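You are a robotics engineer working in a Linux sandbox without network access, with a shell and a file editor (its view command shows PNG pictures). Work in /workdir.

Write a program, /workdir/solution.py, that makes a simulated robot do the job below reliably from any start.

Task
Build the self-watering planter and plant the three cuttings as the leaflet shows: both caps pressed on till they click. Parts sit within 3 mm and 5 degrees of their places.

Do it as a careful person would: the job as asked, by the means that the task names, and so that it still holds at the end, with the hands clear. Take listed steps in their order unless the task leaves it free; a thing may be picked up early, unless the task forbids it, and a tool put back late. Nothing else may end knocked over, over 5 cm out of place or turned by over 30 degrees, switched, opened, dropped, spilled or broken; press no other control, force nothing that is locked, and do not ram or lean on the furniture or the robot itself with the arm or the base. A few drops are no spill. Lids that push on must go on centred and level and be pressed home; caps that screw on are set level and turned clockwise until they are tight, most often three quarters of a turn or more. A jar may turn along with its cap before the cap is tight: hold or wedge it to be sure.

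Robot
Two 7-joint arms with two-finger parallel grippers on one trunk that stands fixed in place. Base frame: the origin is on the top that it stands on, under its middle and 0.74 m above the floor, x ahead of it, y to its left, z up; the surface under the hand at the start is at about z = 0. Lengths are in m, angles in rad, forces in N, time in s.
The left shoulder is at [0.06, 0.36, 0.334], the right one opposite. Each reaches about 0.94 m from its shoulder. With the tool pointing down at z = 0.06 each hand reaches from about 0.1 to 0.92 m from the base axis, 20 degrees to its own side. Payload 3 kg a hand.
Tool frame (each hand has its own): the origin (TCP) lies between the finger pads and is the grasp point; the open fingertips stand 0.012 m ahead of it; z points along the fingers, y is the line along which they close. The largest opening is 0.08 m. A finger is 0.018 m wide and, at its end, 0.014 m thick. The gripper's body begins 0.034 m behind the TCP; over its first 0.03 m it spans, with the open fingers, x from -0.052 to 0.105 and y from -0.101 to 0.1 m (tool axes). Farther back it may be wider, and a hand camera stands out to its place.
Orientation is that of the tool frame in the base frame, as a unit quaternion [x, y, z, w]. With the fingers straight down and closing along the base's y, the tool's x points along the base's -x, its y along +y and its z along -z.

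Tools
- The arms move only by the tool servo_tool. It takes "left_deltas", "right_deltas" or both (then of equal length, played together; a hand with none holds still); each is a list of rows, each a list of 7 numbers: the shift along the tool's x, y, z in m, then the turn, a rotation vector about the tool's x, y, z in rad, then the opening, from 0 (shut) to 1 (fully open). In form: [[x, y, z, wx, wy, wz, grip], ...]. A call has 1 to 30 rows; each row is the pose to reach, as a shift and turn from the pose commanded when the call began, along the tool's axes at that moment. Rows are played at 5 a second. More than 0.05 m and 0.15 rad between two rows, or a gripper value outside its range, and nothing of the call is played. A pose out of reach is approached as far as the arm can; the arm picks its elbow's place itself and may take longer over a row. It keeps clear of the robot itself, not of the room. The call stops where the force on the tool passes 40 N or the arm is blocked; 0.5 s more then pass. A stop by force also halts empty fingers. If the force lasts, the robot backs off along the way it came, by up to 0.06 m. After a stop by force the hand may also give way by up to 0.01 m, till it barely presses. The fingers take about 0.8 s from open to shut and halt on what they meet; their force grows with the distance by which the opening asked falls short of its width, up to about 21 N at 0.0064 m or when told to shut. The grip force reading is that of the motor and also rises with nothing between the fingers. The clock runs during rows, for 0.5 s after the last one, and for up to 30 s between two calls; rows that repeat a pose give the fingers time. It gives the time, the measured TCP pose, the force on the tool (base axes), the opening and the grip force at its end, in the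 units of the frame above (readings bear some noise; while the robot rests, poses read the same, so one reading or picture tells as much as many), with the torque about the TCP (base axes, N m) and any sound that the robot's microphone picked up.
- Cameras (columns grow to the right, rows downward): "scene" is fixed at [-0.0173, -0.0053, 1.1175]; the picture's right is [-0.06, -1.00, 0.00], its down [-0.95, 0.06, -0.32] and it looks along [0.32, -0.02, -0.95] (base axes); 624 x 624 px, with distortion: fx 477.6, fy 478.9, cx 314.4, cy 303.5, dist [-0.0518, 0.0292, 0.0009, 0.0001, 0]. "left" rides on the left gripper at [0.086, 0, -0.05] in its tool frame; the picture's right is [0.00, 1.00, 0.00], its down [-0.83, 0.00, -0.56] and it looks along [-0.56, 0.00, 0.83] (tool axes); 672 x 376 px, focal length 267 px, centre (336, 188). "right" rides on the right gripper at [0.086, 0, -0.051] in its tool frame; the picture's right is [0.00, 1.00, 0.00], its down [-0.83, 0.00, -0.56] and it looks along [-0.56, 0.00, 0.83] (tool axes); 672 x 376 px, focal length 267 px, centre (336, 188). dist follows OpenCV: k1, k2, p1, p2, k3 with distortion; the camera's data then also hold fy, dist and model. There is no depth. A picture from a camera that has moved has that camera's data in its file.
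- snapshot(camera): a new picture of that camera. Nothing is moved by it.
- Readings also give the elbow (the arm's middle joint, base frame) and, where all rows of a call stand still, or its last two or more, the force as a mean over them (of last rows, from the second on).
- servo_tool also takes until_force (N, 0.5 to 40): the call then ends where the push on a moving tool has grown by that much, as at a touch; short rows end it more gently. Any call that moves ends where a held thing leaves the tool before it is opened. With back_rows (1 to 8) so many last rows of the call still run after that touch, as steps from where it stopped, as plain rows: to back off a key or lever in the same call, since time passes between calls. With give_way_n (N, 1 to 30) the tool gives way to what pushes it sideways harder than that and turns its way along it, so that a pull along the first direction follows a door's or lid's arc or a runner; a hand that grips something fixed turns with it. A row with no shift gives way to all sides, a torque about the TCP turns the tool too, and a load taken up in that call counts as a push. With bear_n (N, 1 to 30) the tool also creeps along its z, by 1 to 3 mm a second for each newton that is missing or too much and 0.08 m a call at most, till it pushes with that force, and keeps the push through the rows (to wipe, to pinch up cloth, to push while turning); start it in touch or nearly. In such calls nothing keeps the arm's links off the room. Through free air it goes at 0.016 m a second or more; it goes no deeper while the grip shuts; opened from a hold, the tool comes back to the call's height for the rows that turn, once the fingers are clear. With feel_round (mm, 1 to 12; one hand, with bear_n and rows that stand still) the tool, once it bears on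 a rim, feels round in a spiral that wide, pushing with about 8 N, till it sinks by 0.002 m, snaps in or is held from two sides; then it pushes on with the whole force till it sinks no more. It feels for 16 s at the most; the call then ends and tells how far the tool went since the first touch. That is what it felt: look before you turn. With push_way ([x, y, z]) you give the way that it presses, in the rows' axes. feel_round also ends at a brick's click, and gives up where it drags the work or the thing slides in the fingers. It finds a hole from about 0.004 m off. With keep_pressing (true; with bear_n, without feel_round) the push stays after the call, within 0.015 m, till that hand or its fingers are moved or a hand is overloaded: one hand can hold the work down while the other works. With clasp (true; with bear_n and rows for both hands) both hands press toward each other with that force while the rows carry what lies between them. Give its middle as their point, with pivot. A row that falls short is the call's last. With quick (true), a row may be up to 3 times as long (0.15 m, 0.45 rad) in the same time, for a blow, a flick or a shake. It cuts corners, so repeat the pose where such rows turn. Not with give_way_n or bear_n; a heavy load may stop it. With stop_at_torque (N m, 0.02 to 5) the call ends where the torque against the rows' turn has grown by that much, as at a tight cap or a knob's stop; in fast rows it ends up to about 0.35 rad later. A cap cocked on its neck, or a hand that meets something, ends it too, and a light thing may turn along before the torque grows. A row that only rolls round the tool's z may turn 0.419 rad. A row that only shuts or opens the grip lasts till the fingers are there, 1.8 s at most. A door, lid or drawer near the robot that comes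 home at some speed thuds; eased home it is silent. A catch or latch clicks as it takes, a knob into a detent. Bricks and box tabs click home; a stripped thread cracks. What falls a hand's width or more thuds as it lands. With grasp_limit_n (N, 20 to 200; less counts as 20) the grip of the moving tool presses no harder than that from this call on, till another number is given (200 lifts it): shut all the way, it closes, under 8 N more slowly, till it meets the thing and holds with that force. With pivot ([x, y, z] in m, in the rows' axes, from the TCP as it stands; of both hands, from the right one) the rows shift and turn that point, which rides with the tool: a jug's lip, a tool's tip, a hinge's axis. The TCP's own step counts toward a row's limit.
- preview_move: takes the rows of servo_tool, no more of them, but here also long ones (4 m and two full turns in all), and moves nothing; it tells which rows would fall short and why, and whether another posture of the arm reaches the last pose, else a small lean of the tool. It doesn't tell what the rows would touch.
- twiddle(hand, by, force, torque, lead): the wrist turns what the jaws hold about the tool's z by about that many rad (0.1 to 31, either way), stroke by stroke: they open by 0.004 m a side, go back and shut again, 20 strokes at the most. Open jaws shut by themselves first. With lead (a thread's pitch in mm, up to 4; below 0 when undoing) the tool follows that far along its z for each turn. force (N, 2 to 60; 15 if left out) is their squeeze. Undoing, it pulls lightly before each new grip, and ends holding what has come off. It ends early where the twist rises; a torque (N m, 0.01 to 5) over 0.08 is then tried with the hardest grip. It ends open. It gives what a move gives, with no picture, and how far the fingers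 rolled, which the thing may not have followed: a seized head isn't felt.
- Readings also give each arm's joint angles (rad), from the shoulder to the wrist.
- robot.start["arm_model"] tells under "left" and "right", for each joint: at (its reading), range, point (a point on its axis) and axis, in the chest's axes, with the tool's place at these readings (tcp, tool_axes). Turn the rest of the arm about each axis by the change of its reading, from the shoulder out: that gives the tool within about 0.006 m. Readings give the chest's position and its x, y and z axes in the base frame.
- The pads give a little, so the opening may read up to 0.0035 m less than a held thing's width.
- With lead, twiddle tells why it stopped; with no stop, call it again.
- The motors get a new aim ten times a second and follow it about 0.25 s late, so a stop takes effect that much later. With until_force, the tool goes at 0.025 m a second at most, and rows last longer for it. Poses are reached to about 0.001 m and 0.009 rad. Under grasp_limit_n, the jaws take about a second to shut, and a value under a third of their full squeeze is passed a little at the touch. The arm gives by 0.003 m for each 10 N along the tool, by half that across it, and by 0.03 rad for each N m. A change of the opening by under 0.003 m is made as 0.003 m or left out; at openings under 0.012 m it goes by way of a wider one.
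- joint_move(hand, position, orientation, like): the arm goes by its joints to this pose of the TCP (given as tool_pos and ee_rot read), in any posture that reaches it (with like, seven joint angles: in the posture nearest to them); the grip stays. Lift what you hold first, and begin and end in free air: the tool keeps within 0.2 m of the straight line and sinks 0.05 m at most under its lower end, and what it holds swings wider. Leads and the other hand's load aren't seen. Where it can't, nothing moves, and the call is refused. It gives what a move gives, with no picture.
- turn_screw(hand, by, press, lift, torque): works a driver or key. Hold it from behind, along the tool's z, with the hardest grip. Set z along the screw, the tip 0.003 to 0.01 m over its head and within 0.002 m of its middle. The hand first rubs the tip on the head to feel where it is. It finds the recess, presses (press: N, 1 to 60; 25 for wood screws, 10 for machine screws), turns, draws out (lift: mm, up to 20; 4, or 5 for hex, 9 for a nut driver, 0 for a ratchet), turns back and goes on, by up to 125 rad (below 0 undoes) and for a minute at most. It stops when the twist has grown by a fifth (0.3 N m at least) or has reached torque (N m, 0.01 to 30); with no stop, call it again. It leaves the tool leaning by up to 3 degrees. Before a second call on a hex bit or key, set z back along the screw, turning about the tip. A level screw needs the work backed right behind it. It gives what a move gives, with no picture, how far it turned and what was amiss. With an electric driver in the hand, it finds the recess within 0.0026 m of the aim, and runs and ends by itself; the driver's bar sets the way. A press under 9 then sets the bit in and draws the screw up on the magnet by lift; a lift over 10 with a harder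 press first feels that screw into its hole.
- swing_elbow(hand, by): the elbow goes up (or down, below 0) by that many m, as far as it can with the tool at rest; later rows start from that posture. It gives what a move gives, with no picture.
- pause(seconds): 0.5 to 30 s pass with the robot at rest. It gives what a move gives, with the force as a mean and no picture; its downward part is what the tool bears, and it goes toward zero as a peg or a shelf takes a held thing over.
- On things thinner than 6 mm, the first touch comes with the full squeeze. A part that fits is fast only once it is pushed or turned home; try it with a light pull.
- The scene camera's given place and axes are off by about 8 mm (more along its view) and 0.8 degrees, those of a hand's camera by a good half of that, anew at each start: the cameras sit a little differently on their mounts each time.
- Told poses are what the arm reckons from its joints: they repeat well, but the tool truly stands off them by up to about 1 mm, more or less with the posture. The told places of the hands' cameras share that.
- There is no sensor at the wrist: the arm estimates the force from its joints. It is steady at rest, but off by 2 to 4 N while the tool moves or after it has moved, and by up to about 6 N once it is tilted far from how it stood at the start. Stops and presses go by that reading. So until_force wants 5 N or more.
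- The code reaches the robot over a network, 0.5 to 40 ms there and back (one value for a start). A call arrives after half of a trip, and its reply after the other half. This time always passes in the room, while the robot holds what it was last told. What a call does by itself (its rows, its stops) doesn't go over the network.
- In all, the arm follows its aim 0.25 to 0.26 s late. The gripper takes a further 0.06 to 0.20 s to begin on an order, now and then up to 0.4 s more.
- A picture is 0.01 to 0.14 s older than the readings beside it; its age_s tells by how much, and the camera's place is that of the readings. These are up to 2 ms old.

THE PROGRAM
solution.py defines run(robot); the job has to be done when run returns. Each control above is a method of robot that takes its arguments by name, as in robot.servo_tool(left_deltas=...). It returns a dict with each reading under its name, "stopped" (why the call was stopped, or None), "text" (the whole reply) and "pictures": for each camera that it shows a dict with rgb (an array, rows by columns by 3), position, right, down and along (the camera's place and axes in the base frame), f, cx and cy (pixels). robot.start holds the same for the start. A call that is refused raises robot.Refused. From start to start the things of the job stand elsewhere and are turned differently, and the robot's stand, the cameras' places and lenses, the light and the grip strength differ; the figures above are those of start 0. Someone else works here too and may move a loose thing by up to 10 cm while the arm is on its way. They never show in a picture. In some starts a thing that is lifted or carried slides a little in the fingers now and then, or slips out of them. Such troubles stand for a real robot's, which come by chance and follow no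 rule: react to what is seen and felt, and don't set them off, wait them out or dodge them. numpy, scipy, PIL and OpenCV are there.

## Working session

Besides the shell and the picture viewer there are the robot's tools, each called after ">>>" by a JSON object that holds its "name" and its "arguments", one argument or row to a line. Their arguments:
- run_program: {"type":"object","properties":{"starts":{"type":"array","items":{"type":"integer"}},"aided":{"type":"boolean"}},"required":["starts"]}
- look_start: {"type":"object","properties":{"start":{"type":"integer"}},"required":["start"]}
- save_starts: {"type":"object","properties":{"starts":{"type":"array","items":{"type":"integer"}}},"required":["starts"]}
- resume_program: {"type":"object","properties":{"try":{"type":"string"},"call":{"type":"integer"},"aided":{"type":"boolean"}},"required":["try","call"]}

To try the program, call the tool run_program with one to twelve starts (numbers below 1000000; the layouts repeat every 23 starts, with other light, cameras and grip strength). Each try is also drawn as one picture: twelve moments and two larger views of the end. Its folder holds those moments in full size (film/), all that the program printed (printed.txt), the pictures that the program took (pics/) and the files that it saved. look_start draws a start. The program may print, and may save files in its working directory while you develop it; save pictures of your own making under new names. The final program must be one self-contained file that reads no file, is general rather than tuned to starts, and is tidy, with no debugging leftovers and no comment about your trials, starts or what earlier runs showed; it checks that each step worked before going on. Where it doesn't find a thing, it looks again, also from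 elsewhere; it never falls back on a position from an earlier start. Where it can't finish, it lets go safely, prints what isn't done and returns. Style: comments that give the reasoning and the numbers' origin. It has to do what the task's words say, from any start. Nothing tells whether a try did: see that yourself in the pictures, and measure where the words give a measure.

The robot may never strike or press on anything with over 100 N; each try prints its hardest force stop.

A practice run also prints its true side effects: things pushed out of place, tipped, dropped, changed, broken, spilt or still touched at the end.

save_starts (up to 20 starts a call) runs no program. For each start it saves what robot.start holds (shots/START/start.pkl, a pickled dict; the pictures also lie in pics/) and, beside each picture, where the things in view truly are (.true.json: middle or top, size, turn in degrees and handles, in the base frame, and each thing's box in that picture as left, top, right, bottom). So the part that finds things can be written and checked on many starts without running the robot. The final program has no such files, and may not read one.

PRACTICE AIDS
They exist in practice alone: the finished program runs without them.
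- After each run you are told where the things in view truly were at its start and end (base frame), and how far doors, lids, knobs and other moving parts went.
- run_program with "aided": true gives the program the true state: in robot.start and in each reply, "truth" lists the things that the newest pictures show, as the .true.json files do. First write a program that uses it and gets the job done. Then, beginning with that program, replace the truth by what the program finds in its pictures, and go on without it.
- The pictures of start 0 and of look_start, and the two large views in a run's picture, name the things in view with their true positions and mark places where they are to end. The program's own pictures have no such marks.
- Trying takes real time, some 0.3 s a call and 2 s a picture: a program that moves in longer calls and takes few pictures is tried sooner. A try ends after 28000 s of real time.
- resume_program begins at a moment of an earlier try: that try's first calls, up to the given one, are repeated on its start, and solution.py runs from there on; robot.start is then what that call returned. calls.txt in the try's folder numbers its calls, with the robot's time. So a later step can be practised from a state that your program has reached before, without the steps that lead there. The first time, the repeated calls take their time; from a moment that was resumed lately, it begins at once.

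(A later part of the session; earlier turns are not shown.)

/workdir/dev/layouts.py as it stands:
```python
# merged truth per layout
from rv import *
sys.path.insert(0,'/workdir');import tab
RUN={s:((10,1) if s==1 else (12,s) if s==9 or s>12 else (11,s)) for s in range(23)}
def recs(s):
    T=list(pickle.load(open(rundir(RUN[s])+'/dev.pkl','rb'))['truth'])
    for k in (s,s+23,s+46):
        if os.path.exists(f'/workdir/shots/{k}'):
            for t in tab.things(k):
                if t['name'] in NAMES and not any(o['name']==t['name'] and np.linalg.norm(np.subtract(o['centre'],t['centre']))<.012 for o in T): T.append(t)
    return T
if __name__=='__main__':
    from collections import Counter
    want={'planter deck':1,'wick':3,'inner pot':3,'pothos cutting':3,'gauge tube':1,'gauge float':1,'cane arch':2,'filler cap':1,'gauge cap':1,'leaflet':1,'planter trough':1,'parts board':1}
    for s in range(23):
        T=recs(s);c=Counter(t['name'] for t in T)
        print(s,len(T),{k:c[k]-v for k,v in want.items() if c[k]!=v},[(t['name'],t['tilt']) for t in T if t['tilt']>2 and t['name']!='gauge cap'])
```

```bash
cd /workdir && sed -n 48,265p src/d_plan.py
```

```text
    spare = np.full(LATTICE_SIZE, 0.03, np.float32)
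    for low, high, least, weight in zip(*hand_boxes(opening_mm * MM), HAND_GAPS, HAND_WEIGHTS):
        distance = box_distance(low, high, *axes)
        np.minimum(spare, weight * (distance - least), out=spare, casting="unsafe")
    return spare


def hand_to_table(poses, opening):
    """What the hand has to spare against the table, at each tool pose. The table's height is
    known best of all, so this counts three times."""
    lows, highs = hand_boxes(opening)
    heights = (poses[:, None, 2, 3] + poses[:, 2, :3] @ (lows + highs).T / 2
               - np.abs(poses[:, 2, :3]) @ (highs - lows).T / 2)
    return 3 * ((heights - HAND_GAPS) * HAND_WEIGHTS).min(1)


def hand_to_points(poses, opening, points):
    """What the hand has to spare against the points, at each tool pose."""
    lattice, spare = hand_lattice(round(opening / MM)), np.full(len(poses), 0.03)
    to_cells = (pose_of(LATTICE_STEP / 2 - LATTICE_CORNER) @ inverse(poses) / LATTICE_STEP).astype(np.float32)
    hearts = poses[:, :3, 3] - 0.07 * poses[:, :3, 2]       # all of the hand lies within 0.15 m
    points = points[((points > hearts.min(0) - 0.15) & (points < hearts.max(0) + 0.15)).all(1)]
    for first in range(0, len(poses) if len(points) else 0, 16):
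        batch = to_cells[first:first + 16]
        cells = (batch[:, :3, :3] @ points.T.astype(np.float32) + batch[:, :3, 3:]).astype(np.int32)
        spare[first:first + 16] = lattice.take(
            np.ravel_multi_index(cells.swapaxes(0, 1), LATTICE_SIZE, mode="clip")).min(1)
    return spare


def hand_to_balls(poses, opening, balls):
    """The gap between the hand and the nearest ball, at each tool pose."""
    local = (balls[..., :3] - poses[:, None, :3, 3]) @ poses[:, :3, :3]
    k, i = np.nonzero(np.linalg.norm(local + [0, 0, 0.07], axis=2) < 0.3)
    radii = np.broadcast_to(balls[..., 3], local.shape[:2])[k, i]
    gaps = np.full(len(poses), 0.07)
    for low, high in zip(*hand_boxes(opening)):
        np.minimum.at(gaps, k, box_distance(low, high, *local[k, i].T) - radii)
    return gaps


def strain(*shares, unfit=UNFIT):
    """What it costs each plan to have only these shares of the room that it would like to spare."""
    shares = np.column_stack(shares)
    worst = shares.min(1)
    return 2 * ((1 - shares.clip(-3, 1)) ** 2).sum(1) + (worst < 0) * (unfit - 10 * worst)


def cheapest(plans):
    return min(filter(None, plans), key=lambda plan: plan.cost, default=None)


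class Place:
    """Where a thing is or is to go: its pose, how far straight up it has to be lifted from there,
    and in how many ways it may be turned about the vertical (0: any)."""

    def __init__(self, pose, lift=PICK_LIFT, turns=1):
        self.pose, self.lift, self.turns = pose, lift, turns

    def turned(self, shape, shares):
        """Its poses for these shares of a full turn."""
        shares = np.floor(shares * self.turns) / self.turns if self.turns else shares
        middle = placed(self.pose, shape.middle)
        return moved(turns_about(2, 2 * np.pi * shares) @ moved(self.pose, -middle), middle)

    def nearest(self, shape, pose):
        """Of its poses, the one that is turned least from this."""
        poses = self.turned(shape, np.arange(1440) / 1440)
        return poses[np.sum(poses[:, :3, :3] * pose[:3, :3], (1, 2)).argmax()]


class Way:
    """A checked way for a hand: in along its fingers from a gate in free air, then straight down
    to the goal. gate_joints is the arm's posture at the gate."""

    def __init__(self, goal, lift, gate_joints=None, cost=0.0):
        self.goal, self.lift, self.gate_joints, self.cost = goal, lift, gate_joints, cost
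        self.above = moved(goal, lift * UP)
        self.gate = self.above @ pose_of([0, 0, -0.05])

    def steps(self):
        """Poses along the way, from the goal outward."""
        rises = np.linspace(0, self.lift, int(self.lift / 0.035) + 2)
        return [*(moved(self.goal, rise * UP) for rise in rises), (self.above + self.gate) / 2, self.gate]


class Transfer:
    """One hand's plan for taking a thing by a grip and putting it in a place, while the other arm
    waits in the posture aside. hold is the thing's pose in the tool frame."""

    def __init__(self, thing, grip, hold, arm, aside, pick, put, place, cost):
        self.thing, self.grip, self.hold, self.arm, self.aside = thing, grip, hold, arm, aside
        self.pick, self.put, self.place, self.cost = pick, put, place, cost


class Planner:
    """Knows what stands where, and finds grips and ways that touch nothing else."""

    def __init__(self, arms):
        self.arms = arms
        self.things = []
        self.fixed, self.guarded = fixed_balls(arms)
        self.random = np.random.default_rng(0)
        self.tried = []     # (arm, tool pose) that came to nothing since a part was last set down
        # Until the table's edges are seen, the arms stay about where they start.
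        self.fence = np.array([[-0.45, -0.62], [0.73, 0.7]])
        self.table = np.array([[0, -0.4], [0.7, 0.4]])

    def other(self, arm):
        return self.arms[1 - self.arms.index(arm)]

    def all(self, shape):
        return [thing for thing in self.things if thing.shape is shape]

    def rest(self, arm, work=()):
        """The posture in which an arm waits: its hand high over its foot, above all that the
        other does. Its shoulder stands out sideways, so where the work is near its foot, it faces
        the other arm's wrist there; only roughly, so that it need not move for each new part."""
        bearing = 0.0
        for point in sorted(work, key=lambda point: np.linalg.norm((point - arm.base)[:2]))[:1]:
            x, y, _ = point + 0.1 * unit(self.other(arm).base - point) - arm.base
            if np.linalg.norm((point - arm.base)[:2]) < 0.35:
                bearing = np.clip(0.35 * round(np.arctan2(y, x) / 0.35), -1.4, 1.4)
        return arm.posture(pose_of(arm.base) @ turn(z=bearing) @ tool_pose([0.3, 0, 0.72]))[0][0]

    def room(self, without=(), added=()):
        """A search tree of points on the things."""
        things = [thing for thing in self.things if thing not in without and not thing.held]
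        points = np.vstack([[[0, 0, 9]], *(placed(thing.pose, thing.shape.skin) for thing in [*things, *added])])
        return cKDTree(points[points[:, 2] > 0.002], balanced_tree=False)

    def spare(self, arm, joints, opening, room, aside):
        """For each posture, what the hand and the links have to spare against the room, and the
        robot against itself, with the other arm in the posture aside."""
        poses, balls = arm.link_balls(joints)
        other_pose, other_balls = self.other(arm).link_balls(aside)
        other_hand = placed(other_pose[0], [[0, y, -0.06] for y in (-0.06, 0, 0.06)]
                            + [[0.07, 0, -0.06], [0, 0, -0.02]])
        robot = np.vstack([self.guarded, np.c_[other_balls[0], Arm.BALLS], np.c_[other_hand, np.full(5, 0.07)]])
        links, radii = balls[:, 4:], Arm.BALLS[4:]      # from the elbow on
        to_things = room.query(links, distance_upper_bound=0.11)[0]
        to_fence = np.minimum(links[..., :2] - self.fence[0], self.fence[1] - links[..., :2]).min(2)
        link_gap = (np.minimum(np.minimum(to_things, to_fence), links[..., 2]) - radii).min(1)
        palms = poses[:, :2, 3] - 0.07 * poses[:, :2, 2]        # the hand is a ball of 0.1 m here
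        link_gap = np.minimum(link_gap, np.minimum(palms - self.fence[0], self.fence[1] - palms).min(1) - 0.1)
        apart = cdist(links.reshape(-1, 3), robot[:, :3]).reshape(len(links), len(radii), -1)
        own = np.dstack([balls[:, :4], np.tile(Arm.BALLS[:4], (len(balls), 1))])
        folded = np.linalg.norm(balls[:, 8:, None] - balls[:, None, :2], axis=3)    # wrist to shoulder
        self_gap = np.minimum.reduce([(apart - robot[:, 3] - radii[:, None]).min((1, 2)),
                                      (folded - Arm.BALLS[:2] - Arm.BALLS[8:, None]).min((1, 2)),
                                      hand_to_balls(poses, opening, robot), hand_to_balls(poses, opening, own)])
        hand = np.minimum(hand_to_points(poses, opening, room.data), hand_to_table(poses, opening))
        return np.c_[hand, link_gap - LINK_GAP, self_gap - SELF_GAP]

    def load_gaps(self, points, room):
        """The gap between what is carried (a row of points for each pose) and all else."""
        to_robot = (cdist(points.reshape(-1, 3), self.fixed[:, :3]) - self.fixed[:, 3]).min(1)
        to_things = room.query(points, distance_upper_bound=0.04)[0]
        return np.minimum.reduce([to_robot.reshape(to_things.shape), to_things, points[..., 2]]).min(1)

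    # -- grips

    def path_costs(self, arm, path, swings, opening, room, aside):
        """The costs of a batch of short paths (a list of batches of tool poses), and the postures
        at their ends."""
        joints, reached = arm.posture(path[0], swings)
        shares = np.full((len(joints), 10), np.inf)
        for poses in path:
            joints, there = arm.solve(poses, joints, rounds=4)
            reached &= there
            shares = np.minimum(shares, np.c_[self.spare(arm, joints, opening, room, aside) / LIKED_SPARE,
                                              (arm.slack(joints) - LEAST_SLACK) / (LIKED_SLACK - LEAST_SLACK)])
        # The controller keeps the robot off itself, so a way that may be a little too tight for it
        # does no harm. That, and what has failed before, is tried only if all else is much worse.
        doubt = -shares[:, 2].clip(-0.6, 0)
        shares[:, 2] += doubt
        repeats = sum((np.linalg.norm(path[0][:, :3, 3] - pose[:3, 3], axis=1) < 0.08)
                      & (np.sum(path[0][:, :3, :3] * pose[:3, :3], (1, 2)) > 1 + 2 * np.cos(0.6))
                      for user, pose in self.tried if user is arm)
        return (strain(shares) + 2 * UNFIT * ~reached + 0.4 * np.abs(swings) + 20 * doubt + 2 * repeats
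                + 2 * (np.abs(joints[:, 0]) - 1.8).clip(0)                  # an arm turned backward
                + (0.9 - joints[:, 3]).clip(0)                              # an arm stretched out
                + 0.02 * np.abs(joints[:, 6] - arm.joints[6])), joints      # a long turn of the wrist

    def best_way(self, arm, goals, lift, opening, thing, aside, costs=0.0):
        """The cheapest Way to one of these tool poses at the thing, or None."""
        ways, room = [], self.room([thing])
        for swing in (0, -0.5, 0.5, -1, 1):
            more, joints = self.path_costs(arm, Way(goals, lift).steps(), swing, opening, room, aside)
            best = np.argmin(more + costs)
            ways += [Way(goals[best], lift, joints[best], (more + costs)[best])] * bool(more[best] < UNFIT)
        return cheapest(ways)

    def poke(self, thing):
        """The arm, its Way and the other arm's posture for pressing on the middle of the thing's
        top with shut fingers. Best they stand upright; where they lean, their lower edge presses."""
        top = placed(thing.pose, thing.shape.height * UP)
        yaws, pitches = np.mgrid[0:360:15, -45:46:15].reshape(2, -1) * DEG
        goals = np.array([tool_pose(top, yaw, pitch) @ pose_of([0.009 * np.sign(pitch), 0, -FINGERTIP])
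                          for yaw, pitch in zip(yaws, pitches)])
        asides = [self.rest(self.other(arm), [top]) for arm in self.arms]
        ways = [self.best_way(arm, goals, 0.01, 0.0, thing, aside, 3 * np.abs(pitches))
                for arm, aside in zip(self.arms, asides)]
        if not any(ways):
            raise Trouble(f"no hand gets onto the {thing.shape.name}")
        best = ways.index(cheapest(ways))
        return self.arms[best], ways[best], asides[best]

    def way_down(self, arm, place):
        """The Way by which the arm brings its load to the place as it holds it now, or None."""
        goals = place.turned(arm.load.shape, np.arange(72) / 72) @ inverse(arm.hold)
        return self.best_way(arm, goals, place.lift, arm.grip.openings[1], arm.load, self.other(arm).joints)

    def allows(self, pose, opening):
        """Whether a hand with this pose is clear of things and table, if only just."""
        return min(hand_to_points(pose[None], opening, self.room().data)[0],
                   hand_to_table(pose[None], opening)[0] / 2) > -0.006
```

```bash
cd /workdir && cat src/g_crew.py
```

```text
# ----------------------------------------------------------------------------- moving and looking

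# Large things are looked for first: once on the map, they explain what they hide.
THINGS = [TROUGH, BOARD, DECK, LEAFLET, *[ARCH] * 2, *[POT] * 3, TUBE, FLOAT, FILLER_CAP,
          *[CUTTING] * 3, *[WICK] * 3, GAUGE_CAP]
SAFE_HEIGHT = 0.2       # the hands stay over the tallest part (an arch, 0.18) while one is lost
# Views of the trough from above and from four sides: the camera's place from the trough's middle,
# and the tool's yaw and pitch in degrees. They are for the left hand; the right one mirrors them.
TROUGH_VIEWS = [(0, 0, 0.32, 0, 34), (-0.1, -0.05, 0.3, 0, 8), (0, -0.13, 0.3, 50, 15),
                (0, 0.13, 0.3, -50, 15), (0.09, 0, 0.33, 0, 50)]


def borne_out(support, colour):
    """Whether a thing is there, by the shares of its edges and its colour that are seen. Shadows
    may take half of the edges away, and glare much of the colour."""
    return support > 0.25 and colour > 0.12 and support + 0.5 * colour > 0.55


class Crew:
    """The two arms at work: they travel, look, and keep the planner's map up to date."""

    def __init__(self, robot):
        self.robot = robot
        self.arms = [Arm(robot, "left"), Arm(robot, "right")]
        self.planner = Planner(self.arms)
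        self.random = self.planner.random
        self.planner.things = self.things = [Thing(shape, pose_of(-UP)) for shape in THINGS]
        self.trough = self.things[0]
        for thing in self.things:
            thing.lost, thing.sure = True, False

    def others(self, thing=None):
        """The things, besides this one, that rest in known places."""
        return [other for other in self.things if not (other is thing or other.held or other.lost)]

    def travel(self, arm, joints, pose=None):
        """Through free air to this posture, in which the tool has this pose."""
        skins = [arm.load.shape.skin] if arm.load else []
        route = self.planner.route(arm, joints, [placed(arm.hold, skin[::len(skin) // 250 + 1]) for skin in skins])
        if route is None:
            Dev.noway(self, arm, joints)  # DEV
            raise NoWay(f"the {arm.side} arm finds no free way")
        arm.follow(route)
        if pose is not None: note('  arrived', len(route), (arm.pose - pose)[:3, 3] / MM, gap_between(arm.pose, pose)[1] / DEG)  # DEV
        if pose is not None:
            arm.move(pose)

    def stand_aside(self, arm, joints):
        if np.abs(arm.joints - joints).max() > 0.15:
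            self.travel(arm, joints)

    def rise(self, arm, height):
        """Brings the TCP up to this height, as straight as the room allows."""
        pose = moved(arm.aim, (height - arm.aim[2, 3]) * UP)
        joints, reached = arm.solve(pose, arm.joints)
        if height > arm.aim[2, 3] + 0.01 and reached[0] and (arm.slack(joints) > LEAST_SLACK).all():
            if self.planner.spare(arm, joints, arm.width, self.planner.room(), self.planner.other(arm).joints).min() > 0:
                with suppress(Trouble):
                    self.travel(arm, joints[0], pose)

    # -- taking pictures

    def look(self, arm):
        """A new view. Things that it shows to be gone from their places are marked as lost. The
        small parts in the planter go where that goes."""
        picture = self.robot.snapshot(camera=arm.side)["pictures"][arm.side]
        arm.note_mount(picture)
        other = self.planner.other(arm)
        balls = np.vstack([self.planner.fixed, np.c_[arm.link_balls(arm.joints)[1][0], Arm.BALLS][:8],
                           np.c_[other.link_balls(other.joints)[1][0], Arm.BALLS]])
        view = View(arm, picture, balls, arm.load)
        for thing in self.others():
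            thing.lost = thing.sure and (thing.shape.large or not thing.fitted) and view.misses(thing)
            if thing.lost: note('  MISSED', thing.shape.name, thing.middle / MM, Dev.err(thing))  # DEV
        return view

    def look_from(self, arms, cameras, costs=0.0):
        """The view from the best of these poses that one of the arms gets to, in a list; an empty
        one if none does. The poses have the camera's position and the tool's axes."""
        room, plans = self.planner.room(), []
        for arm in arms:
            tools = cameras @ pose_of(-arm.mount[:3, 3])
            aside = self.planner.rest(self.planner.other(arm), tools[:1, :3, 3])
            more, joints = self.planner.path_costs(arm, [tools], 0.0, arm.width + 0.01, room, aside)
            if any(thing.lost for thing in self.things):
                more += UNFIT * (hand_to_table(moved(tools, -SAFE_HEIGHT * UP), arm.width) < 0)
            # Short ways are better, and so is a way for which the other arm need not move.
            more += (costs + 0.15 * np.abs(joints - arm.joints).max(1)
                     + min(np.abs(self.planner.other(arm).joints - aside).max(), 1.5))
            plans += [(more[k], arm, aside, joints[k], tools[k]) for k in np.argsort(more)[:2] if more[k] < UNFIT]
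        for _, arm, aside, joints, pose in sorted(plans, key=lambda plan: plan[0]):
            note('  view cost', _)  # DEV
            try:
                self.stand_aside(self.planner.other(arm), aside)
                self.travel(arm, joints, pose)
                return [self.look(arm)]
            except Trouble as trouble:
                note('  view failed', trouble)  # DEV
                self.planner.tried.append((arm, pose))
        note('  no view', cameras[0, :3, 3] / MM)  # DEV
        return []

    def look_at(self, target, offset, thing=None):
        """A view of the target, where the thing is, from about this far off it (see look_from)."""
        count = 500
        strays = self.random.normal(size=(count, 3)) * np.linspace(0, 0.4, count)[:, None]
        sights = strays * np.linalg.norm(offset) - offset
        # The fingers fill the picture's foot, so the target is kept toward its head.
        yaws, nods = self.random.uniform([-np.pi, -0.4], [np.pi, 0.15], (count, 2)).T
        ahead, aside, up = (unit(sights)[:, None] @ turns_about(2, yaws)[:, :3, :3])[:, 0].T
        pitches = CAMERA_LEAN - np.arctan2(ahead, -up) + nods
        lines = target - np.linspace(0.15, 1, 18)[:, None] * sights[:, None]
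        hidden = self.planner.load_gaps(lines, self.planner.room([thing])) < 0.01
        costs = 10 * np.sum(strays ** 2, 1) + (aside / 0.5) ** 4 + 0.5 * pitches ** 2 + 5 * hidden
        return self.look_from(self.arms, moved(turns_about(2, yaws) @ turns_about(1, pitches + np.pi), target - sights), costs)

    def look_round(self, target, radius, height, count, thing=None):
        """Views of the target from so many places on a circle over it."""
        offsets = placed(turn(z=self.random.uniform(0, 2 * np.pi)), ring(radius, height * UP, count))
        return [view for offset in offsets for view in self.look_at(target, offset, thing)]

    def sweep(self):
        """Views of the whole table, each time from other places. One takes in about 0.4 x 0.7 m."""
        xs, ys = (np.linspace(low + 0.1, high - 0.1, count) for (low, high), count in zip(self.planner.table.T, (3, 5)))
        return [view for k, y in enumerate(ys) for x in xs[::1 - 2 * (k % 2)]
                for view in self.look_round(np.array([x, y, 0.02]), 0.1, 0.33, 1)]

    # -- the map

    def survey(self):
        """Photographs the table, calibrates the cameras and looks for all things."""
        def rows(arm, ys):
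            """The near row looks back to the robot's feet, the far one out to the table's edge."""
            poses = [tool_pose([x, y * np.sign(arm.base[1]), 0.45], 0, pitch * DEG) for k, y in enumerate(ys)
                     for x, pitch in ((0.47, 20), (0.33, 45))[::1 - 2 * (k % 2)]]
            return [view for pose in poses for view in self.look_from([arm], pose[None])]

        Dev.tag = 'survey'  # DEV
        for arm in self.arms:
            self.rise(arm, 0.4)
        views = []
        for arm in self.arms:
            own = rows(arm, (0.38, 0.12))
            set_gains(arm, own)
            views += own
        # Walls may stand close behind the table, and 0.15 m from its ends.
        self.planner.table = table_edges(views)
        self.planner.fence = self.planner.table + [[-0.35, -0.15], [0.025, 0.15]]
        for arm in self.arms[::-1]:
            outer = abs(self.planner.table[int(arm.base[1] > 0), 1]) - 0.08
            views += rows(arm, [min(outer, 0.64)] * bool(outer > 0.48))
        self.planner.table = table_edges(views)
        note('table', self.planner.table.ravel() / MM)  # DEV

        # Turned end for end, three of the trough's four rings would still fit: 0.76 of its edges.
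        for least in (0.85, 0.8, 0.6):
            evidence = Evidence(views, TROUGH.colour, [], self.planner.table, self.planner.table, 0.07)
            for self.trough.pose, _ in list(search(TROUGH, evidence, self.random))[:1]:
                Dev.tag = 'calib'  # DEV
                close = [view for arm in self.arms for side in np.sign(arm.base[1:2])
                         for x, y, z, yaw, pitch in TROUGH_VIEWS for view in self.look_from([arm], tool_pose(
                             self.trough.pose[:3, 3] + [x, side * y, z], side * yaw * DEG, pitch * DEG)[None])]
                support = calibrate(self.trough, close)
                note('calib', support, [a.camera_error[:3, 3] / MM for a in self.arms], self.trough.pose[:3, 3] / MM)  # DEV
                if support > least:
                    self.trough.lost, self.trough.sure, self.trough.fitted = False, True, True
                    return self.find_lost(views + close, self.planner.table)
            views += self.sweep()
        raise DeadEnd("the trough is not to be found")

    def shift(self, thing, pose):
        """Gives a thing its new pose. All that is fitted in the planter goes along with the trough
        or the deck."""
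        change = pose @ inverse(thing.pose)
        for other in self.things:
            if other is thing or (other.fitted and thing.fitted and thing.shape.large):
                other.pose, other.lost, other.sure = change @ other.pose, False, True

    def find_lost(self, views, area):
        for thing in self.things:
            found = thing.lost and find(thing.shape, views, self.others(thing), self.planner.table, area, self.random)
            if found:
                self.shift(thing, found.pose)
                thing.sure, thing.set_here = found.sure, False
            if found is not False and found is not np.False_: note('find', thing.shape.name, found and (found.middle / MM).round(), found and found.sure, Dev.top(), found and Dev.err(thing))  # DEV

    def inspect(self, thing):
        """Measures a thing anew in close views from all sides. If it is not there, it is lost."""
        Dev.tag = 'inspect ' + thing.shape.name  # DEV
        distance = 0.09 + thing.shape.extent
        views = self.look_round(thing.middle, 0.75 * distance, distance, 5, thing)
        for side in (-1, 1) if thing.shape is GAUGE_CAP and abs(thing.pose[2, 2]) < 0.5 else ():     # into its ends
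            views += self.look_at(thing.middle, 0.13 * side * thing.pose[:3, 2] + 0.11 * UP, thing)
        area = thing.middle[:2] + np.array([[-1], [1]]) * (thing.shape.extent + 0.03)
        likely = thing.pose if thing.set_here or thing.fitted else None
        found = find(thing.shape, views, self.others(thing), self.planner.table, area, self.random, likely)
        thing.lost = not found
        if found:
            self.shift(thing, found.pose)
        note('inspect', thing.shape.name, len(views), found and (found.middle / MM).round(), Dev.top(), Dev.err(thing))  # DEV

    def update_map(self):
        """Finds what is lost: round the place where it surely was, or else all over the table.
        Then takes a close look at what has been seen only vaguely."""
        sweeps = 0
        for _ in range(3 * len(self.things)):
            lost = [thing for thing in self.things if thing.lost]
            vague = [thing for thing in self.things if not thing.sure]
            if not lost and not vague:
                return
            if not lost:
                self.inspect(vague[0])
                continue
            for arm in self.arms:
                self.rise(arm, SAFE_HEIGHT + 0.06)
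            if lost[0].sure:
                Dev.tag = 'near ' + lost[0].shape.name  # DEV
                lost[0].sure, spot = False, lost[0].middle * [1, 1, 0] + 0.02 * UP
                area = spot[:2] + np.array([[-1], [1]]) * (lost[0].shape.extent + 0.2)
                self.find_lost(self.look_round(spot, 0.13, 0.3, 4, lost[0]), area)
            elif sweeps < 3:
                Dev.tag = 'sweep'  # DEV
                sweeps += 1
                self.find_lost(self.sweep(), self.planner.table)
            else:
                break
        raise DeadEnd(f"the {(lost + vague)[0].shape.name} is not to be found")

    def measure(self, thing, views, slide):
        """Fits a thing that rests where it is to the views: it may have slid by about slide, and
        turned accordingly. False if they show that it is not there."""
        spin = slide / max(thing.shape.extent, 0.02) * bool(thing.shape.turns or thing.shape.large or not thing.standing)
        trial, others = Thing(thing.shape, thing.pose), self.others(thing)
        # Its height is known, but the camera's only to about 0.7 mm.
        support, count = align(trial, views, others, [slide, slide, 0.0007, 0, 0, spin], 0.002 + 1.5 * slide)
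        colour = colour_shown(trial, views, others)
        note('  measure', thing.shape.name, support, count, colour, (trial.pose - thing.pose)[:3, 3] / MM, 'err', Dev.err(trial))  # DEV
        if count >= 20 and borne_out(support, colour):
            self.shift(thing, moved(trial.pose, (thing.pose - trial.pose)[2, 3] * UP))
        return count < 20 or borne_out(support, colour)
```

```bash
cd /workdir && cat src/h_job.py
```

```text
# ----------------------------------------------------------------------------- the job

CAPS = (FILLER_CAP, GAUGE_CAP)
TOUCH = 6       # N; the force reading strays by up to 4 N while the tool moves


class Step:
    """One part's place: at this point (mm) in the frame of the thing that the step base has fitted.
    From where the part first meets its hole or neck it sinks by sink; from above all round it, by
    depth. It has gone in once it stands no more than proud over its place."""

    def __init__(self, shape, base, at, sink=0, depth=None, proud=3):
        self.shape, self.base, self.at = shape, base, np.array(at) * MM
        self.sink, self.lift, self.proud = sink * MM, (depth or sink) * MM + HOVER, proud * MM
        self.thing = None

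    @property
    def seat(self):
        base = self.base.thing.pose if self.base.thing else self.base.seat
        return base @ pose_of(self.at)

    @property
    def place(self):
        return Place(self.seat, self.lift, self.shape.turns)

    def holds(self, thing):
        """Whether the thing's pose is one that it may have here. A part that has missed its hole
        stands at least 7 mm too high. One that is down is centred by its hole, better than it can
        be measured. Only a cutting is free to turn, and the task allows 5 degrees."""
        off = inverse(self.place.nearest(self.shape, thing.pose)) @ thing.pose
        rise = np.abs((placed(off, self.shape.corners) - self.shape.corners)[:, 2]).max()
        return bool(rise < 0.004 and np.hypot(*off[:2, 3]) < (0.01 if self.shape is DECK else 0.005)
                    and tilt_of(off) < 5 * DEG and abs(yaw_of(off)) < 3.5 * DEG)


def leaflet_steps(trough):
    """The steps in the leaflet's order. A cutting's lower leaf points to the end with the gauge.
    The deck is only 2.5 mm high at its middle when one side is caught on the rim; caps stand
    2 mm high till they click."""
    start = Step(TROUGH, None, (0, 0, 0))
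    start.thing = trough
    deck = Step(DECK, start, (0, 0, 53), sink=7, proud=1.8)
    pots = [Step(POT, deck, (*place, -13), sink=25) for place in POT_PLACES]
    tube = Step(TUBE, deck, (*GAUGE_PLACE, -45), sink=57)
    return [*[Step(WICK, start, (*place, 8), sink=12, depth=52) for place in POT_PLACES],
            deck, Step(FILLER_CAP, deck, (*FILLER_PLACE, 14), sink=11, proud=4), *pots,
            tube, Step(FLOAT, tube, (0, 0, 4), sink=91),
            Step(GAUGE_CAP, tube, (0, 0, 87), sink=8, depth=22, proud=4),
            *[Step(ARCH, deck, (*place, 12), sink=20) for place in ARCH_PLACES],
            *[Step(CUTTING, pot, (0, 0, 4), sink=36) for pot in pots]]


class Builder(Crew):
    """Carries out the steps."""

    def __init__(self, robot):
        super().__init__(robot)
        self.steps = leaflet_steps(self.trough)
        self.weighed = []       # parts for which an early move has been considered
        self.checked = False    # the whole planter has been looked at since the last move

    # -- handling

    def enter(self, arm, way):
        self.planner.tried.append((arm, way.goal))
        self.travel(arm, way.gate_joints, way.gate)
        arm.way = way

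    def lift(self, arm):
        """Straight up to the top of the hand's way."""
        arm.move(moved(arm.aim, max(arm.way.above[2, 3] - arm.aim[2, 3], 0.001) * UP), pace=0.25)

    def leave(self, arm):
        """Up and out of the hand's way, into free air."""
        if arm.aim[2, 3] < arm.way.above[2, 3] - 0.003:
            self.lift(arm)
        way, arm.way = arm.way, None
        arm.move(way.gate, pace=0.5)

    def measure_hold(self, arm, view):
        """Fits the held thing to the view. Between the flat pads it can only slide along them, turn
        about the line along which they close and, where it is round, roll. Mostly it has not, so a
        larger slide has to fit clearly better."""
        thing, trials = arm.load, []
        _, _, along, point = (arm.hold @ arm.grip.frame)[:3].T
        frame = view.tool @ pose_of(point) @ turn(y=np.arctan2(along[0], along[2]))
        for slide, handicap in ((0.0005, 0), (0.003, 0.08), (0.007, 0.15)):
            thing.pose = view.tool @ arm.hold
            roll = 0.015 + 12 * slide * (thing.shape is not DECK)
            spread = [slide, 0.0005, slide, 0.015, 0.01 + 15 * slide, roll]
            support, count = align(thing, [view], self.others(), spread, 0.001 + 2 * slide, frame=frame)
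            change = inverse(view.tool) @ thing.pose @ inverse(arm.hold)  # DEV
            note('  hold', slide / MM, support, count, change[:3, 3] / MM, rotation_vector(change[:3, :3]) / DEG, 'err', Dev.err(thing))  # DEV
            # A few edges are soon matched by chance, so they count for less.
            trials.append((support * count / (count + 15) - handicap, inverse(view.tool) @ thing.pose))
            if trials[-1][0] > 0.75:
                break
        support, hold = max(trials, key=lambda trial: trial[0])
        arm.hold = hold if support > 0.33 else arm.hold
        thing.pose = view.tool @ arm.hold

    def pick(self, plan):
        """Takes the thing. It is measured from three heights on the way, as it may have been moved."""
        arm, thing, way = plan.arm, plan.thing, plan.pick
        expected, views = thing.pose, []
        Dev.tag = 'pick ' + thing.shape.name  # DEV
        self.stand_aside(self.planner.other(arm), plan.aside)
        arm.set_opening(plan.grip.openings[0])
        self.enter(arm, way)
        for slide in (0.003, 0.002):
            views.append(self.look(arm))
            there = self.measure(thing, views[-1:], slide) and self.measure(thing, views, slide)
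            thing.lost = not there or gap_between(thing.pose, expected)[0] > 0.012
            if any(other.lost for other in self.things):
                self.planner.tried.pop()
                raise Trouble("something is not where it was")
            arm.move(moved(thing.pose @ inverse(expected) @ way.goal, way.lift * UP))
        thing.set_here = False
        if arm.lower(way.lift, 0.004, TOUCH + 2):
            thing.sure = False
            raise Trouble(f"the fingers met something on their way to the {thing.shape.name}")
        self.measure(thing, views + [self.look(arm)], 0.001)
        # 20 N is the gentlest grip that there is; 200 lifts the limit.
        arm.set_opening(0, grasp_limit_n=20 if thing.shape is CUTTING else 200)
        note('  width', arm.width / MM)  # DEV
        if not -0.005 < arm.width - plan.grip.width < 0.003:    # the pads give by up to 3.5 mm
            thing.sure = thing.lost     # either way it is looked for close by
            raise Trouble(f"the fingers did not close on the {thing.shape.name}")
        # Closing has drawn the grip's point into the middle between the pads.
        hold = inverse(arm.pose) @ thing.pose
        arm.hold = moved(hold, [0, -placed(hold, plan.grip.point)[1], 0])
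        arm.load, arm.grip, arm.origin = thing, plan.grip, Place(thing.pose, thing.lift)
        thing.held, thing.lost = True, False
        self.lift(arm)
        Dev.tag = 'lifted ' + thing.shape.name  # DEV
        self.measure_hold(arm, self.look(arm))
        self.leave(arm)
        self.planner.tried.pop()

    def put(self, arm, way, place, step=None):
        """Sets the held thing into the place, which is the step's if there is one, and lets go."""
        thing, sink = arm.load, step.sink if step else max(place.lift - HOVER, 0.005)
        self.enter(arm, way)
        for _ in range(3):
            # The part and its place are measured in the same pictures, so that errors cancel.
            Dev.tag = 'hover ' + thing.shape.name  # DEV
            arm.move(way.above, pace=0.5)
            for height in (sink + 0.008, sink + 0.003):
                view = self.look(arm)
                self.measure_hold(arm, view)
                if step and (step.base.thing.lost or not self.measure(step.base.thing, [view], 0.001)):
                    step.base.thing.lost = True
                    raise Trouble(f"the {step.base.shape.name} is not where it was")
                goal = (step.place if step else place).nearest(thing.shape, way.goal @ arm.hold) @ inverse(arm.hold)
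                if not self.planner.allows(goal, arm.grip.openings[1]):
                    raise Trouble(f"the {thing.shape.name} has slid too far in the fingers")
                arm.move(moved(goal, (arm.aim[2, 3] - goal[2, 3]) * UP), moved(goal, height * UP), pace=0.15)
            arm.snapped = False
            if self.feed(arm, goal, sink, step):
                break
            self.lift(arm)
        else:
            step.base.thing.sure = False
            raise Trouble(f"the {thing.shape.name} does not go into its place")
        thing.pose = moved(goal, (arm.pose - goal)[:3, 3] * [1, 1, 0]) @ arm.hold
        # What is under strain follows one finger, so the fingers first give it just 2 mm each.
        arm.set_opening(arm.grip.width + 0.0042)
        arm.set_opening(arm.grip.openings[1])
        thing.lift, thing.clicked, thing.presses = max(way.lift, PICK_LIFT), arm.snapped, 0
        arm.load, thing.held, thing.set_here = None, False, True
        self.lift(arm)
        Dev.tag = 'left ' + thing.shape.name  # DEV
        view = self.look(arm)
        thing.sure = self.sits(thing, step, [view]) if step else self.measure(thing, [view], 0.002)
        note('  TRUE', Dev.rec(thing))  # DEV
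        self.leave(arm)
        if step and thing.sure:
            self.planner.tried.clear()

    def feed(self, arm, goal, sink, step):
        """Lowers the held thing, from just over its hole, till it bears. True if it is then home.
        Where it stops short, it stands on the rim, and the hand feels round for the hole."""
        def height():
            return arm.pose[2, 3] - goal[2, 3]

        touched = arm.lower(0.006, 0.001, TOUCH) or arm.lower(sink + 0.003, 0.0015, TOUCH)
        note('  fed', touched, (arm.pose - goal)[:3, 3] / MM, arm.force)  # DEV
        if step and height() > step.proud:
            arm.play([arm.aim] * 3, bear_n=8, feel_round=3, push_way=(-arm.aim[2, :3]).tolist())
            note('  felt', (arm.pose - goal)[:3, 3] / MM, arm.force)  # DEV
        if not step or height() < step.proud:
            return touched or not step
        # It may have slid up between the fingers, or down.
        hold = arm.hold
        self.measure_hold(arm, self.look(arm))
        return (arm.pose @ arm.hold - goal @ hold)[2, 3] < step.proud

    def sits(self, thing, step, views):
        """Whether the views show the thing in the step's place. The arches lean in their sockets by
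        up to 2 degrees."""
        shape, others = thing.shape, self.others(thing)
        seat = step.place.nearest(thing.shape, thing.pose)  # DEV
        trial = Thing(shape, thing.pose)
        if shape is CUTTING and len(views) > 1:
            spin_by_leaves(trial, views, others, self.planner.table)
        lean = 0.025 if shape in (ARCH, DECK) else 0.008
        spin = 0.08 if shape is CUTTING else 0.002 / shape.extent * bool(shape.turns)
        support, count = align(trial, views, others, [0.001, 0.001, 0.002, lean, lean, spin],
                               0.004 + lean * shape.height, frame=thing.pose)
        colour = colour_shown(trial, views, others)
        note('  sits', thing.shape.name, support, count, colour, (trial.pose - seat)[:3, 3] / MM, gap_between(trial.pose, seat)[1] / DEG, 'err', Dev.err(trial))  # DEV
        if count >= 20 and not (borne_out(support, colour) and step.holds(trial)):
            return False
        thing.pose = trial.pose if count >= 20 else thing.pose
        return True

    def press(self, cap):
        """Presses the cap with the shut fingertips, harder each time, till it is heard to snap."""
        arm, way, aside = self.planner.poke(cap)
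        Dev.tag = 'press ' + cap.shape.name  # DEV
        self.stand_aside(self.planner.other(arm), aside)
        arm.set_opening(0)
        self.enter(arm, way)
        before = cap.pose
        self.measure(cap, [self.look(arm)], 0.001)
        above = moved(way.above, (cap.pose - before)[:3, 3])
        arm.move(above, pace=0.3)
        arm.snapped = False
        # The arm gives 3 mm for each 10 N and stops 0.25 s late, so longer strides press harder.
        arm.lower(way.lift + 0.004, 0.002, TOUCH)
        note('  touch', (arm.pose - way.goal)[:3, 3] / MM, arm.force)  # DEV
        for force, stride in ((15, 0.001), (25, 0.001), (35, 0.001), (40, 0.002)):
            if not arm.snapped:
                arm.lower(0.016, stride, force)
                note('  pressed', force, (arm.pose - way.goal)[:3, 3] / MM, arm.force, arm.snapped)  # DEV
                arm.move(above, pace=0.25)
        cap.clicked, cap.presses = arm.snapped, cap.presses + (not arm.snapped)
        self.leave(arm)
        if not cap.clicked:
            raise Trouble(f"the {cap.shape.name} did not click")

    # -- when something has gone wrong

    def set_aside(self, arm):
        """Puts the held thing on a free spot or back where it was. If there is no such way, it is
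        lowered where it is till it bears."""
        thing = arm.load
        thing.pose = arm.pose @ arm.hold
        places = [Place(thing.set_down(spot, upright), HOVER, 0) for upright in (thing.standing, False)
                  for spot in self.planner.free_spots(thing) if thing.shape.stands or not upright]
        for place in places + [arm.origin] if thing.shape.stands else [arm.origin] + places:
            way = self.planner.way_down(arm, place)
            if way:
                self.put(arm, way, place)
                thing.sure = thing.set_here = False     # the trouble may have come from a false idea of it
                return
        arm.way = Way(arm.aim, 0)
        with suppress(Trouble):
            arm.lower(arm.aim[2, 3], 0.004, TOUCH)
        arm.set_opening(arm.grip.openings[0])
        self.mislay(arm)

    def mislay(self, arm):
        """Notes that the hand's load has left it and lies somewhere below."""
        thing, arm.load = arm.load, None
        thing.pose = arm.pose @ arm.hold
        thing.pose = moved(thing.pose, -thing.bottom * UP)
        thing.held, thing.lost, thing.sure, thing.lift = False, True, True, PICK_LIFT

    def recover(self):
        """Brings both hands, empty, into free air."""
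        for arm in self.arms:
            for _ in range(4):
                try:
                    if arm.load and arm.width < arm.grip.width - 0.005:
                        self.mislay(arm)
                    if not arm.load and arm.width > arm.opening + 0.003:      # shut on something else
                        arm.set_opening(arm.width + 0.012)
                    if arm.way:
                        self.leave(arm)
                    if arm.load:
                        self.set_aside(arm)
                except Trouble as trouble:
                    self.report(trouble)

    def report(self, trouble):
        print(f"Trouble: {trouble}.")
        note('TROUBLE', trouble); Dev.trouble()  # DEV
        if isinstance(trouble, Slip) and trouble.arm.load:
            self.mislay(trouble.arm)

    # -- the steps

    def early_move(self):
        """Parts that stand close to the trough may be hemmed in once the planter has grown. The
        Transfer that takes the next such part away while that is easy; or None."""
        planter = [Thing(step.shape, step.seat) for step in self.steps]
        shapes = [step.shape for step in self.steps]
        for thing in self.things:
            beside = (np.abs(placed(inverse(self.trough.pose), thing.middle)[:2]) < [0.33, 0.21]).all()
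            if beside and thing.shape.stands and not (thing.fitted or thing.shape is DECK or thing in self.weighed):
                first = shapes.index(thing.shape)
                gone = [other for other in self.things if other.shape in shapes[:first]]
                move = self.planner.early_move(thing, self.steps[first].place,
                                               planter[:first + shapes.count(thing.shape) - 1], gone)
                self.weighed.append(thing)
                if move:
                    return move
        return None

    def advance(self, step):
        """One move toward getting the step done; or, if a part is in its place, the step's end."""
        place = step.place
        loose = [thing for thing in self.planner.all(step.shape) if not thing.fitted]
        for thing in loose:
            if step.holds(thing) and thing.presses < 2:
                if step.shape in CAPS and not thing.clicked:
                    self.press(thing)
                if step.shape is DECK:      # feeling for the rim may have dragged the trough along
                    self.shift(self.trough, levelled(thing.pose))
                if step.shape not in (ARCH, CUTTING):
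                    thing.pose = step.seat
                step.thing, thing.fitted = thing, True
                return
        plan = (step.shape is DECK and self.early_move()) or self.planner.next_move(loose, place)
        if not plan:
            loose[0].sure = False
            raise Trouble(f"no grip is to be had on the {step.shape.name}")
        note('PLAN', plan.thing.shape.name, plan.arm.side, plan.thing.middle / MM, 'g', plan.thing.shape.grips.index(plan.grip), Dev.pit(plan.pick), Dev.pit(plan.put), plan.cost, plan.place is place or plan.place.pose[:3, 3] / MM)  # DEV
        self.checked = False
        if step.shape is DECK and plan.place is place:
            # The deck will hide the trough, so the hand measures that from the same posture beforehand.
            Dev.tag = 'before deck'  # DEV
            self.stand_aside(self.planner.other(plan.arm), plan.aside)
            self.travel(plan.arm, plan.put.gate_joints, plan.put.gate)
            self.measure(self.trough, [self.look(plan.arm)], 0.003)
        self.pick(plan)
        self.put(plan.arm, plan.put, plan.place, step if plan.place is place else None)

    def check(self):
        """Looks at the finished planter from all sides. What does not seem to sit gets a closer look."""
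        Dev.tag = 'check'  # DEV
        views = self.look_round(self.trough.middle + 0.06 * UP, 0.2, 0.25, 4)
        self.measure(self.planner.all(DECK)[0], views, 0.001)
        for step in self.steps:
            step.thing.sure = step.shape in (WICK, FLOAT) or self.sits(step.thing, step, views)     # those are covered
        self.checked = True

    def build(self):
        self.survey()
        troubles = 0
        for _ in range(8 * len(self.steps)):
            try:
                self.update_map()
                for step in self.steps:
                    # A part that has been knocked since is set anew, unless it is latched or carries others.
                    fast = any(other.base is step and other.thing for other in self.steps)
                    if step.thing and not (step.holds(step.thing) or fast or step.thing.clicked):
                        step.thing.fitted, step.thing = False, None
                step = next((step for step in self.steps if not step.thing), None)
                if step:
                    self.advance(step)
                elif self.checked:
                    return
                else:
                    self.check()
            except Trouble as trouble:
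                troubles += 1
                if troubles > 20 or isinstance(trouble, DeadEnd):
                    raise
                self.report(trouble)
                self.recover()

    def finish(self):
        """Leaves the hands empty and clear, and tells what is not done."""
        self.recover()
        for arm in self.arms:
            with suppress(Trouble):
                self.stand_aside(arm, self.planner.rest(arm))
        left = [step.shape.name for step in self.steps if not (step.thing and step.holds(step.thing))]
        print(f"Not done: {', '.join(left)}." if left else "The planter is built and planted.")


def run(robot):
    builder = Builder(robot)
    Dev.things = lambda: builder.things  # DEV
    try:
        builder.build()
    except (Trouble, robot.Refused) as trouble:
        builder.report(trouble)
    builder.finish()
```

```bash
cd /workdir && cat dev/offline.py; cat dev/why2.py; cat /tmp/p7.py; cat dev/hooks.py; cat dev/r_run.py; cat build
```

```text
from layouts import *
class FR: pass
def world(s):
    T=[thing_of(t) for t in recs(s)]
    has=lambda sh:[t for t in T if t.shape is sh]
    A=has(ARCH)
    if not has(BOARD):
        p=A[0].pose.copy();p[:3,3]=(A[0].pose[:3,3]+A[1].pose[:3,3])/2*[1,1,0];T.append(Thing(BOARD,p@pose_of([0,-.085,0])))
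    yt=round((has(BOARD)[0].pose[1,3]+.345)/.1)*.1
    if not has(TROUGH): T.append(Thing(TROUGH,pose_of([.245 if s==9 else .295,yt,0])@turn(z=-90*DEG)))
    if not has(LEAFLET): T.append(Thing(LEAFLET,pose_of([.665,yt-.03,0])@turn(z=-90*DEG)))
    r=FR();r.start=pickle.load(open(f'/workdir/shots/{s}/start.pkl','rb'))
    arms=[Arm(r,'left'),Arm(r,'right')];P=Planner(arms);P.things=T
    P.table=np.array([[-.1,yt-.645],[.727 if s==9 else .777,yt+.665]]);P.fence=P.table+[[-.35,-.15],[.025,.15]]
    for a in arms:a.joints=P.rest(a)
    return P
def pit(w): return round(np.degrees(np.arccos(-w.goal[2,2]))*np.sign(w.goal[2,0]+1e-9))
def desc(m): return m and f"{m.arm.side[0]}{pit(m.pick)}/{pit(m.put)}g{m.thing.shape.grips.index(m.grip)}={m.cost:.1f}"
if __name__=='__main__':
  for a in sys.argv[1:]:
    s,x,y=map(int,a.split(','));P=world(s);t=min(P.things,key=lambda t:np.linalg.norm(t.middle[:2]-np.array([x,y])*MM));out=[]
    for k in range(3): t0=time.time();m=P.transfer(t);out+=[desc(m),f'{time.time()-t0:.1f}s']
    print(a,t.shape.name,*out,flush=True)
from offline import *
NM='hand link self j1 j2 j3 j4 j5 j6 j7'.split()
def explain(P,m):
    out=[]
    room=P.room([m.thing])
    for way,op in zip((m.pick,m.put),m.grip.openings):
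        q=way.gate_joints;sh=[]
        for pose in way.steps()[::-1]:
            q=m.arm.solve(pose,q)[0][0]
            sh.append(np.r_[P.spare(m.arm,q[None],op,room,m.aside)[0]/MM,(m.arm.slack(q)-LEAST_SLACK)*100])
        sh=np.array(sh);out.append(' '.join(f'{n}={sh[:,k].min():.0f}@{sh[:,k].argmin()}' for k,n in enumerate(NM) if sh[:,k].min()<20)+f' q={q.round(1)}')
    return ' | '.join(out)
if __name__=='__main__':
  for a in sys.argv[1:]:
    s,x,y=map(int,a.split(','));P=world(s);t=min(P.things,key=lambda t:np.linalg.norm(t.middle[:2]-np.array([x,y])*MM))
    for k in range(6):
        t0=time.time();m=P.transfer(t);print(a,t.shape.name,desc(m),m and (m.aside[0].round(2),explain(P,m).split('|')[0]),f'{time.time()-t0:.1f}s',flush=True)
from offline import *
import glob
np.set_printoptions(suppress=True,precision=2,linewidth=170)
for r,s in ((21,15),(21,3),(21,9)):
    d=pickle.load(open(f'/workdir/runs/{r:03d}_start{s}/dev.pkl','rb'))
    for n in d['noways']:
        P=world(s);P.fence=n['fence'];SH={x.name:x for x in NAMES.values()}
        P.things=[Thing(SH[a],p) for a,p,h in n['things'] if not h]
        for a,q in zip(P.arms,n['joints']):a.joints=q;a.width=n['width']
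        arm=P.arms[n['side']=='right'];o=P.other(arm)
        qs=np.linspace(arm.joints,n['goal'],9)
        print(s,arm.side,arm.joints,n['goal'],'other',o.joints);print((P.spare(arm,qs,arm.width,P.room(),o.joints)/MM).T.round().astype(int),[P.route(arm,n['goal']) is not None for k in range(8)])


# ---- dev hooks
import pickle, time, traceback
np.set_printoptions(suppress=True, precision=1, linewidth=170)
class Dev:
    truth = []; views = []; lines = []; robot = None; tag = ''; last = None; t = 0
def note(*a):
    Dev.lines.append(f'[{Dev.t:.0f}s #{Dev.robot.n}] ' + ' '.join(f'{x:.2f}' if isinstance(x, float) else str(x) for x in a))
def absorb(reply):
    for t in reply.get('truth') or []:
        if t['name'] in NAMES:
            n = thing_of(t); n.rec = t
            Dev.truth = [o for o in Dev.truth if not (o.shape is n.shape and np.linalg.norm(o.middle - n.middle) < .012)] + [n]
class Spy:
    def __init__(s, r): s.r = r; s.start = r.start; s.Refused = r.Refused; s.n = 0; Dev.robot = s; absorb(r.start)
    def __getattr__(s, name):
        def call(**k):
            s.n += 1
            if s.n > Dev.most_calls: raise RuntimeError('dev cap on calls')
            try: o = getattr(s.r, name)(**k)
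            except s.r.Refused as e:
                note('REFUSED', name, str(e)[:160]); raise
            Dev.t = o.get('time_s', Dev.t)
            if name == 'snapshot': Dev.last = o; absorb(o)
            if o.get('stopped') and 'until_force' not in k: note('STOP', name, o['stopped'][:140])
            if name != 'preview_move' and 'out of reach' in o['text']: note('SHORT', o['text'][o['text'].index('out of reach') - 60:][:200].replace('\n', ' '))
            if 'heard' in o['text']: note('SOUND', name, o['text'][o['text'].index('heard'):][:80].replace('\n', ' '))
            Dev.calls.append((s.n, name, {a: b for a, b in k.items() if 'deltas' not in a}, [o.get(x + y) for x in ('left', 'right') for y in ('_joint angles', '_force', '_tool_pos')]))
            return o
        return call
_view_init = View.__init__
def _spy_view(self, arm, picture, balls, held=None):
    _view_init(self, arm, picture, balls, held)
    self.n = Dev.robot.n; self.truth = Dev.last.get('truth')
    Dev.views.append(dict(n=self.n, side=arm.side, pic={k: v for k, v in picture.items() if k != 'rgb'}, pose=arm.pose.copy(), width=arm.width, balls=balls.astype(np.float32), truth=self.truth, tag=Dev.tag,
                          held=held and held.shape.name, hold=arm.hold.copy(), mount=arm.mount.copy(), err=arm.camera_error.copy(), gains=arm.gains.copy(), things=[(t.shape.name, t.pose.copy(), t.fitted, t.held) for t in getattr(Dev, 'things', lambda: [])() if not t.lost]))
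View.__init__ = _spy_view
def dump():
    pickle.dump(dict(calls=Dev.calls, views=Dev.views, noways=Dev.noways, truth=[t.rec for t in Dev.truth]), open('dev.pkl', 'wb'))
    open('log.txt', 'w').write('\n'.join(Dev.lines) + '\n')
def _near(thing):
    c = [thing_of(t) for t in (Dev.last.get('truth') or []) if NAMES.get(t['name']) is thing.shape]; r = [t for t in (Dev.last.get('truth') or []) if NAMES.get(t['name']) is thing.shape]
    if not c: return None, None
    k = int(np.argmin([np.linalg.norm(t.middle - thing.middle) for t in c])); return c[k], r[k]
def _err(thing):
    t, r = _near(thing)
    return None if t is None else f"{(thing.middle - t.middle) / MM} tilt {tilt_of(thing.pose) / DEG:.1f}/{r['tilt']}" + (f" yaw {yaw_of(thing.pose) / DEG:.1f}/{r['yaw']}" if thing.shape.turns else '')
def _rec(thing):
    t, r = _near(thing)
    return r and (r['centre'], r['foot_top_z'], r['tilt'], r['yaw'])
Dev.err = _err; Dev.rec = _rec
Dev.pit = lambda w: f"p{np.degrees(np.arctan2(np.hypot(*w.goal[:2, 2]) * np.sign(w.goal[2, 0]), -w.goal[2, 2])):.0f}y{np.degrees(np.arctan2(-w.goal[0, 1], w.goal[1, 1])):.0f}"
Dev.top = lambda: ' '.join('%.2f/%.2f@%d,%d,%d/%d' % l for l in sorted(find.log, reverse=True)[:2])
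def _noway(c, arm, joints):
    note('NOWAY', arm.side, arm.joints, joints); Dev.noways.append(dict(side=arm.side, goal=joints, joints=[a.joints for a in c.arms], width=arm.width, fence=c.planner.fence, hold=arm.hold, things=[(t.shape.name, t.pose.copy(), t.held) for t in c.things]))
Dev.noway = _noway; Dev.noways = []
import resource
Dev.mem = lambda: resource.getrusage(resource.RUSAGE_SELF).ru_maxrss // 1024
Dev.most_calls = 1700; Dev.troubles = 0
def _trouble():
    Dev.troubles += 1
    if Dev.troubles > 7: raise RuntimeError('dev cap on troubles')
Dev.trouble = _trouble
Dev.calls = []
_run = run
def run(robot):
    t0 = time.process_time()
    try: _run(Spy(robot))
    except Exception: note(traceback.format_exc()); print(Dev.lines[-1][-900:])
    note('cpu', time.process_time() - t0, 'MB', Dev.mem()); dump()
#!/bin/bash
# ./build            final solution.py
# ./build dev/x.py   sources + dev hooks + that runner
cd /workdir
if [ -z "$1" ]; then cat src/*.py | sed '/# DEV$/d' > solution.py; else cat src/*.py dev/truth.py dev/hooks.py "$@" > solution.py; fi
python3 -c "import ast;ast.parse(open('solution.py').read())" && wc -l solution.py
```

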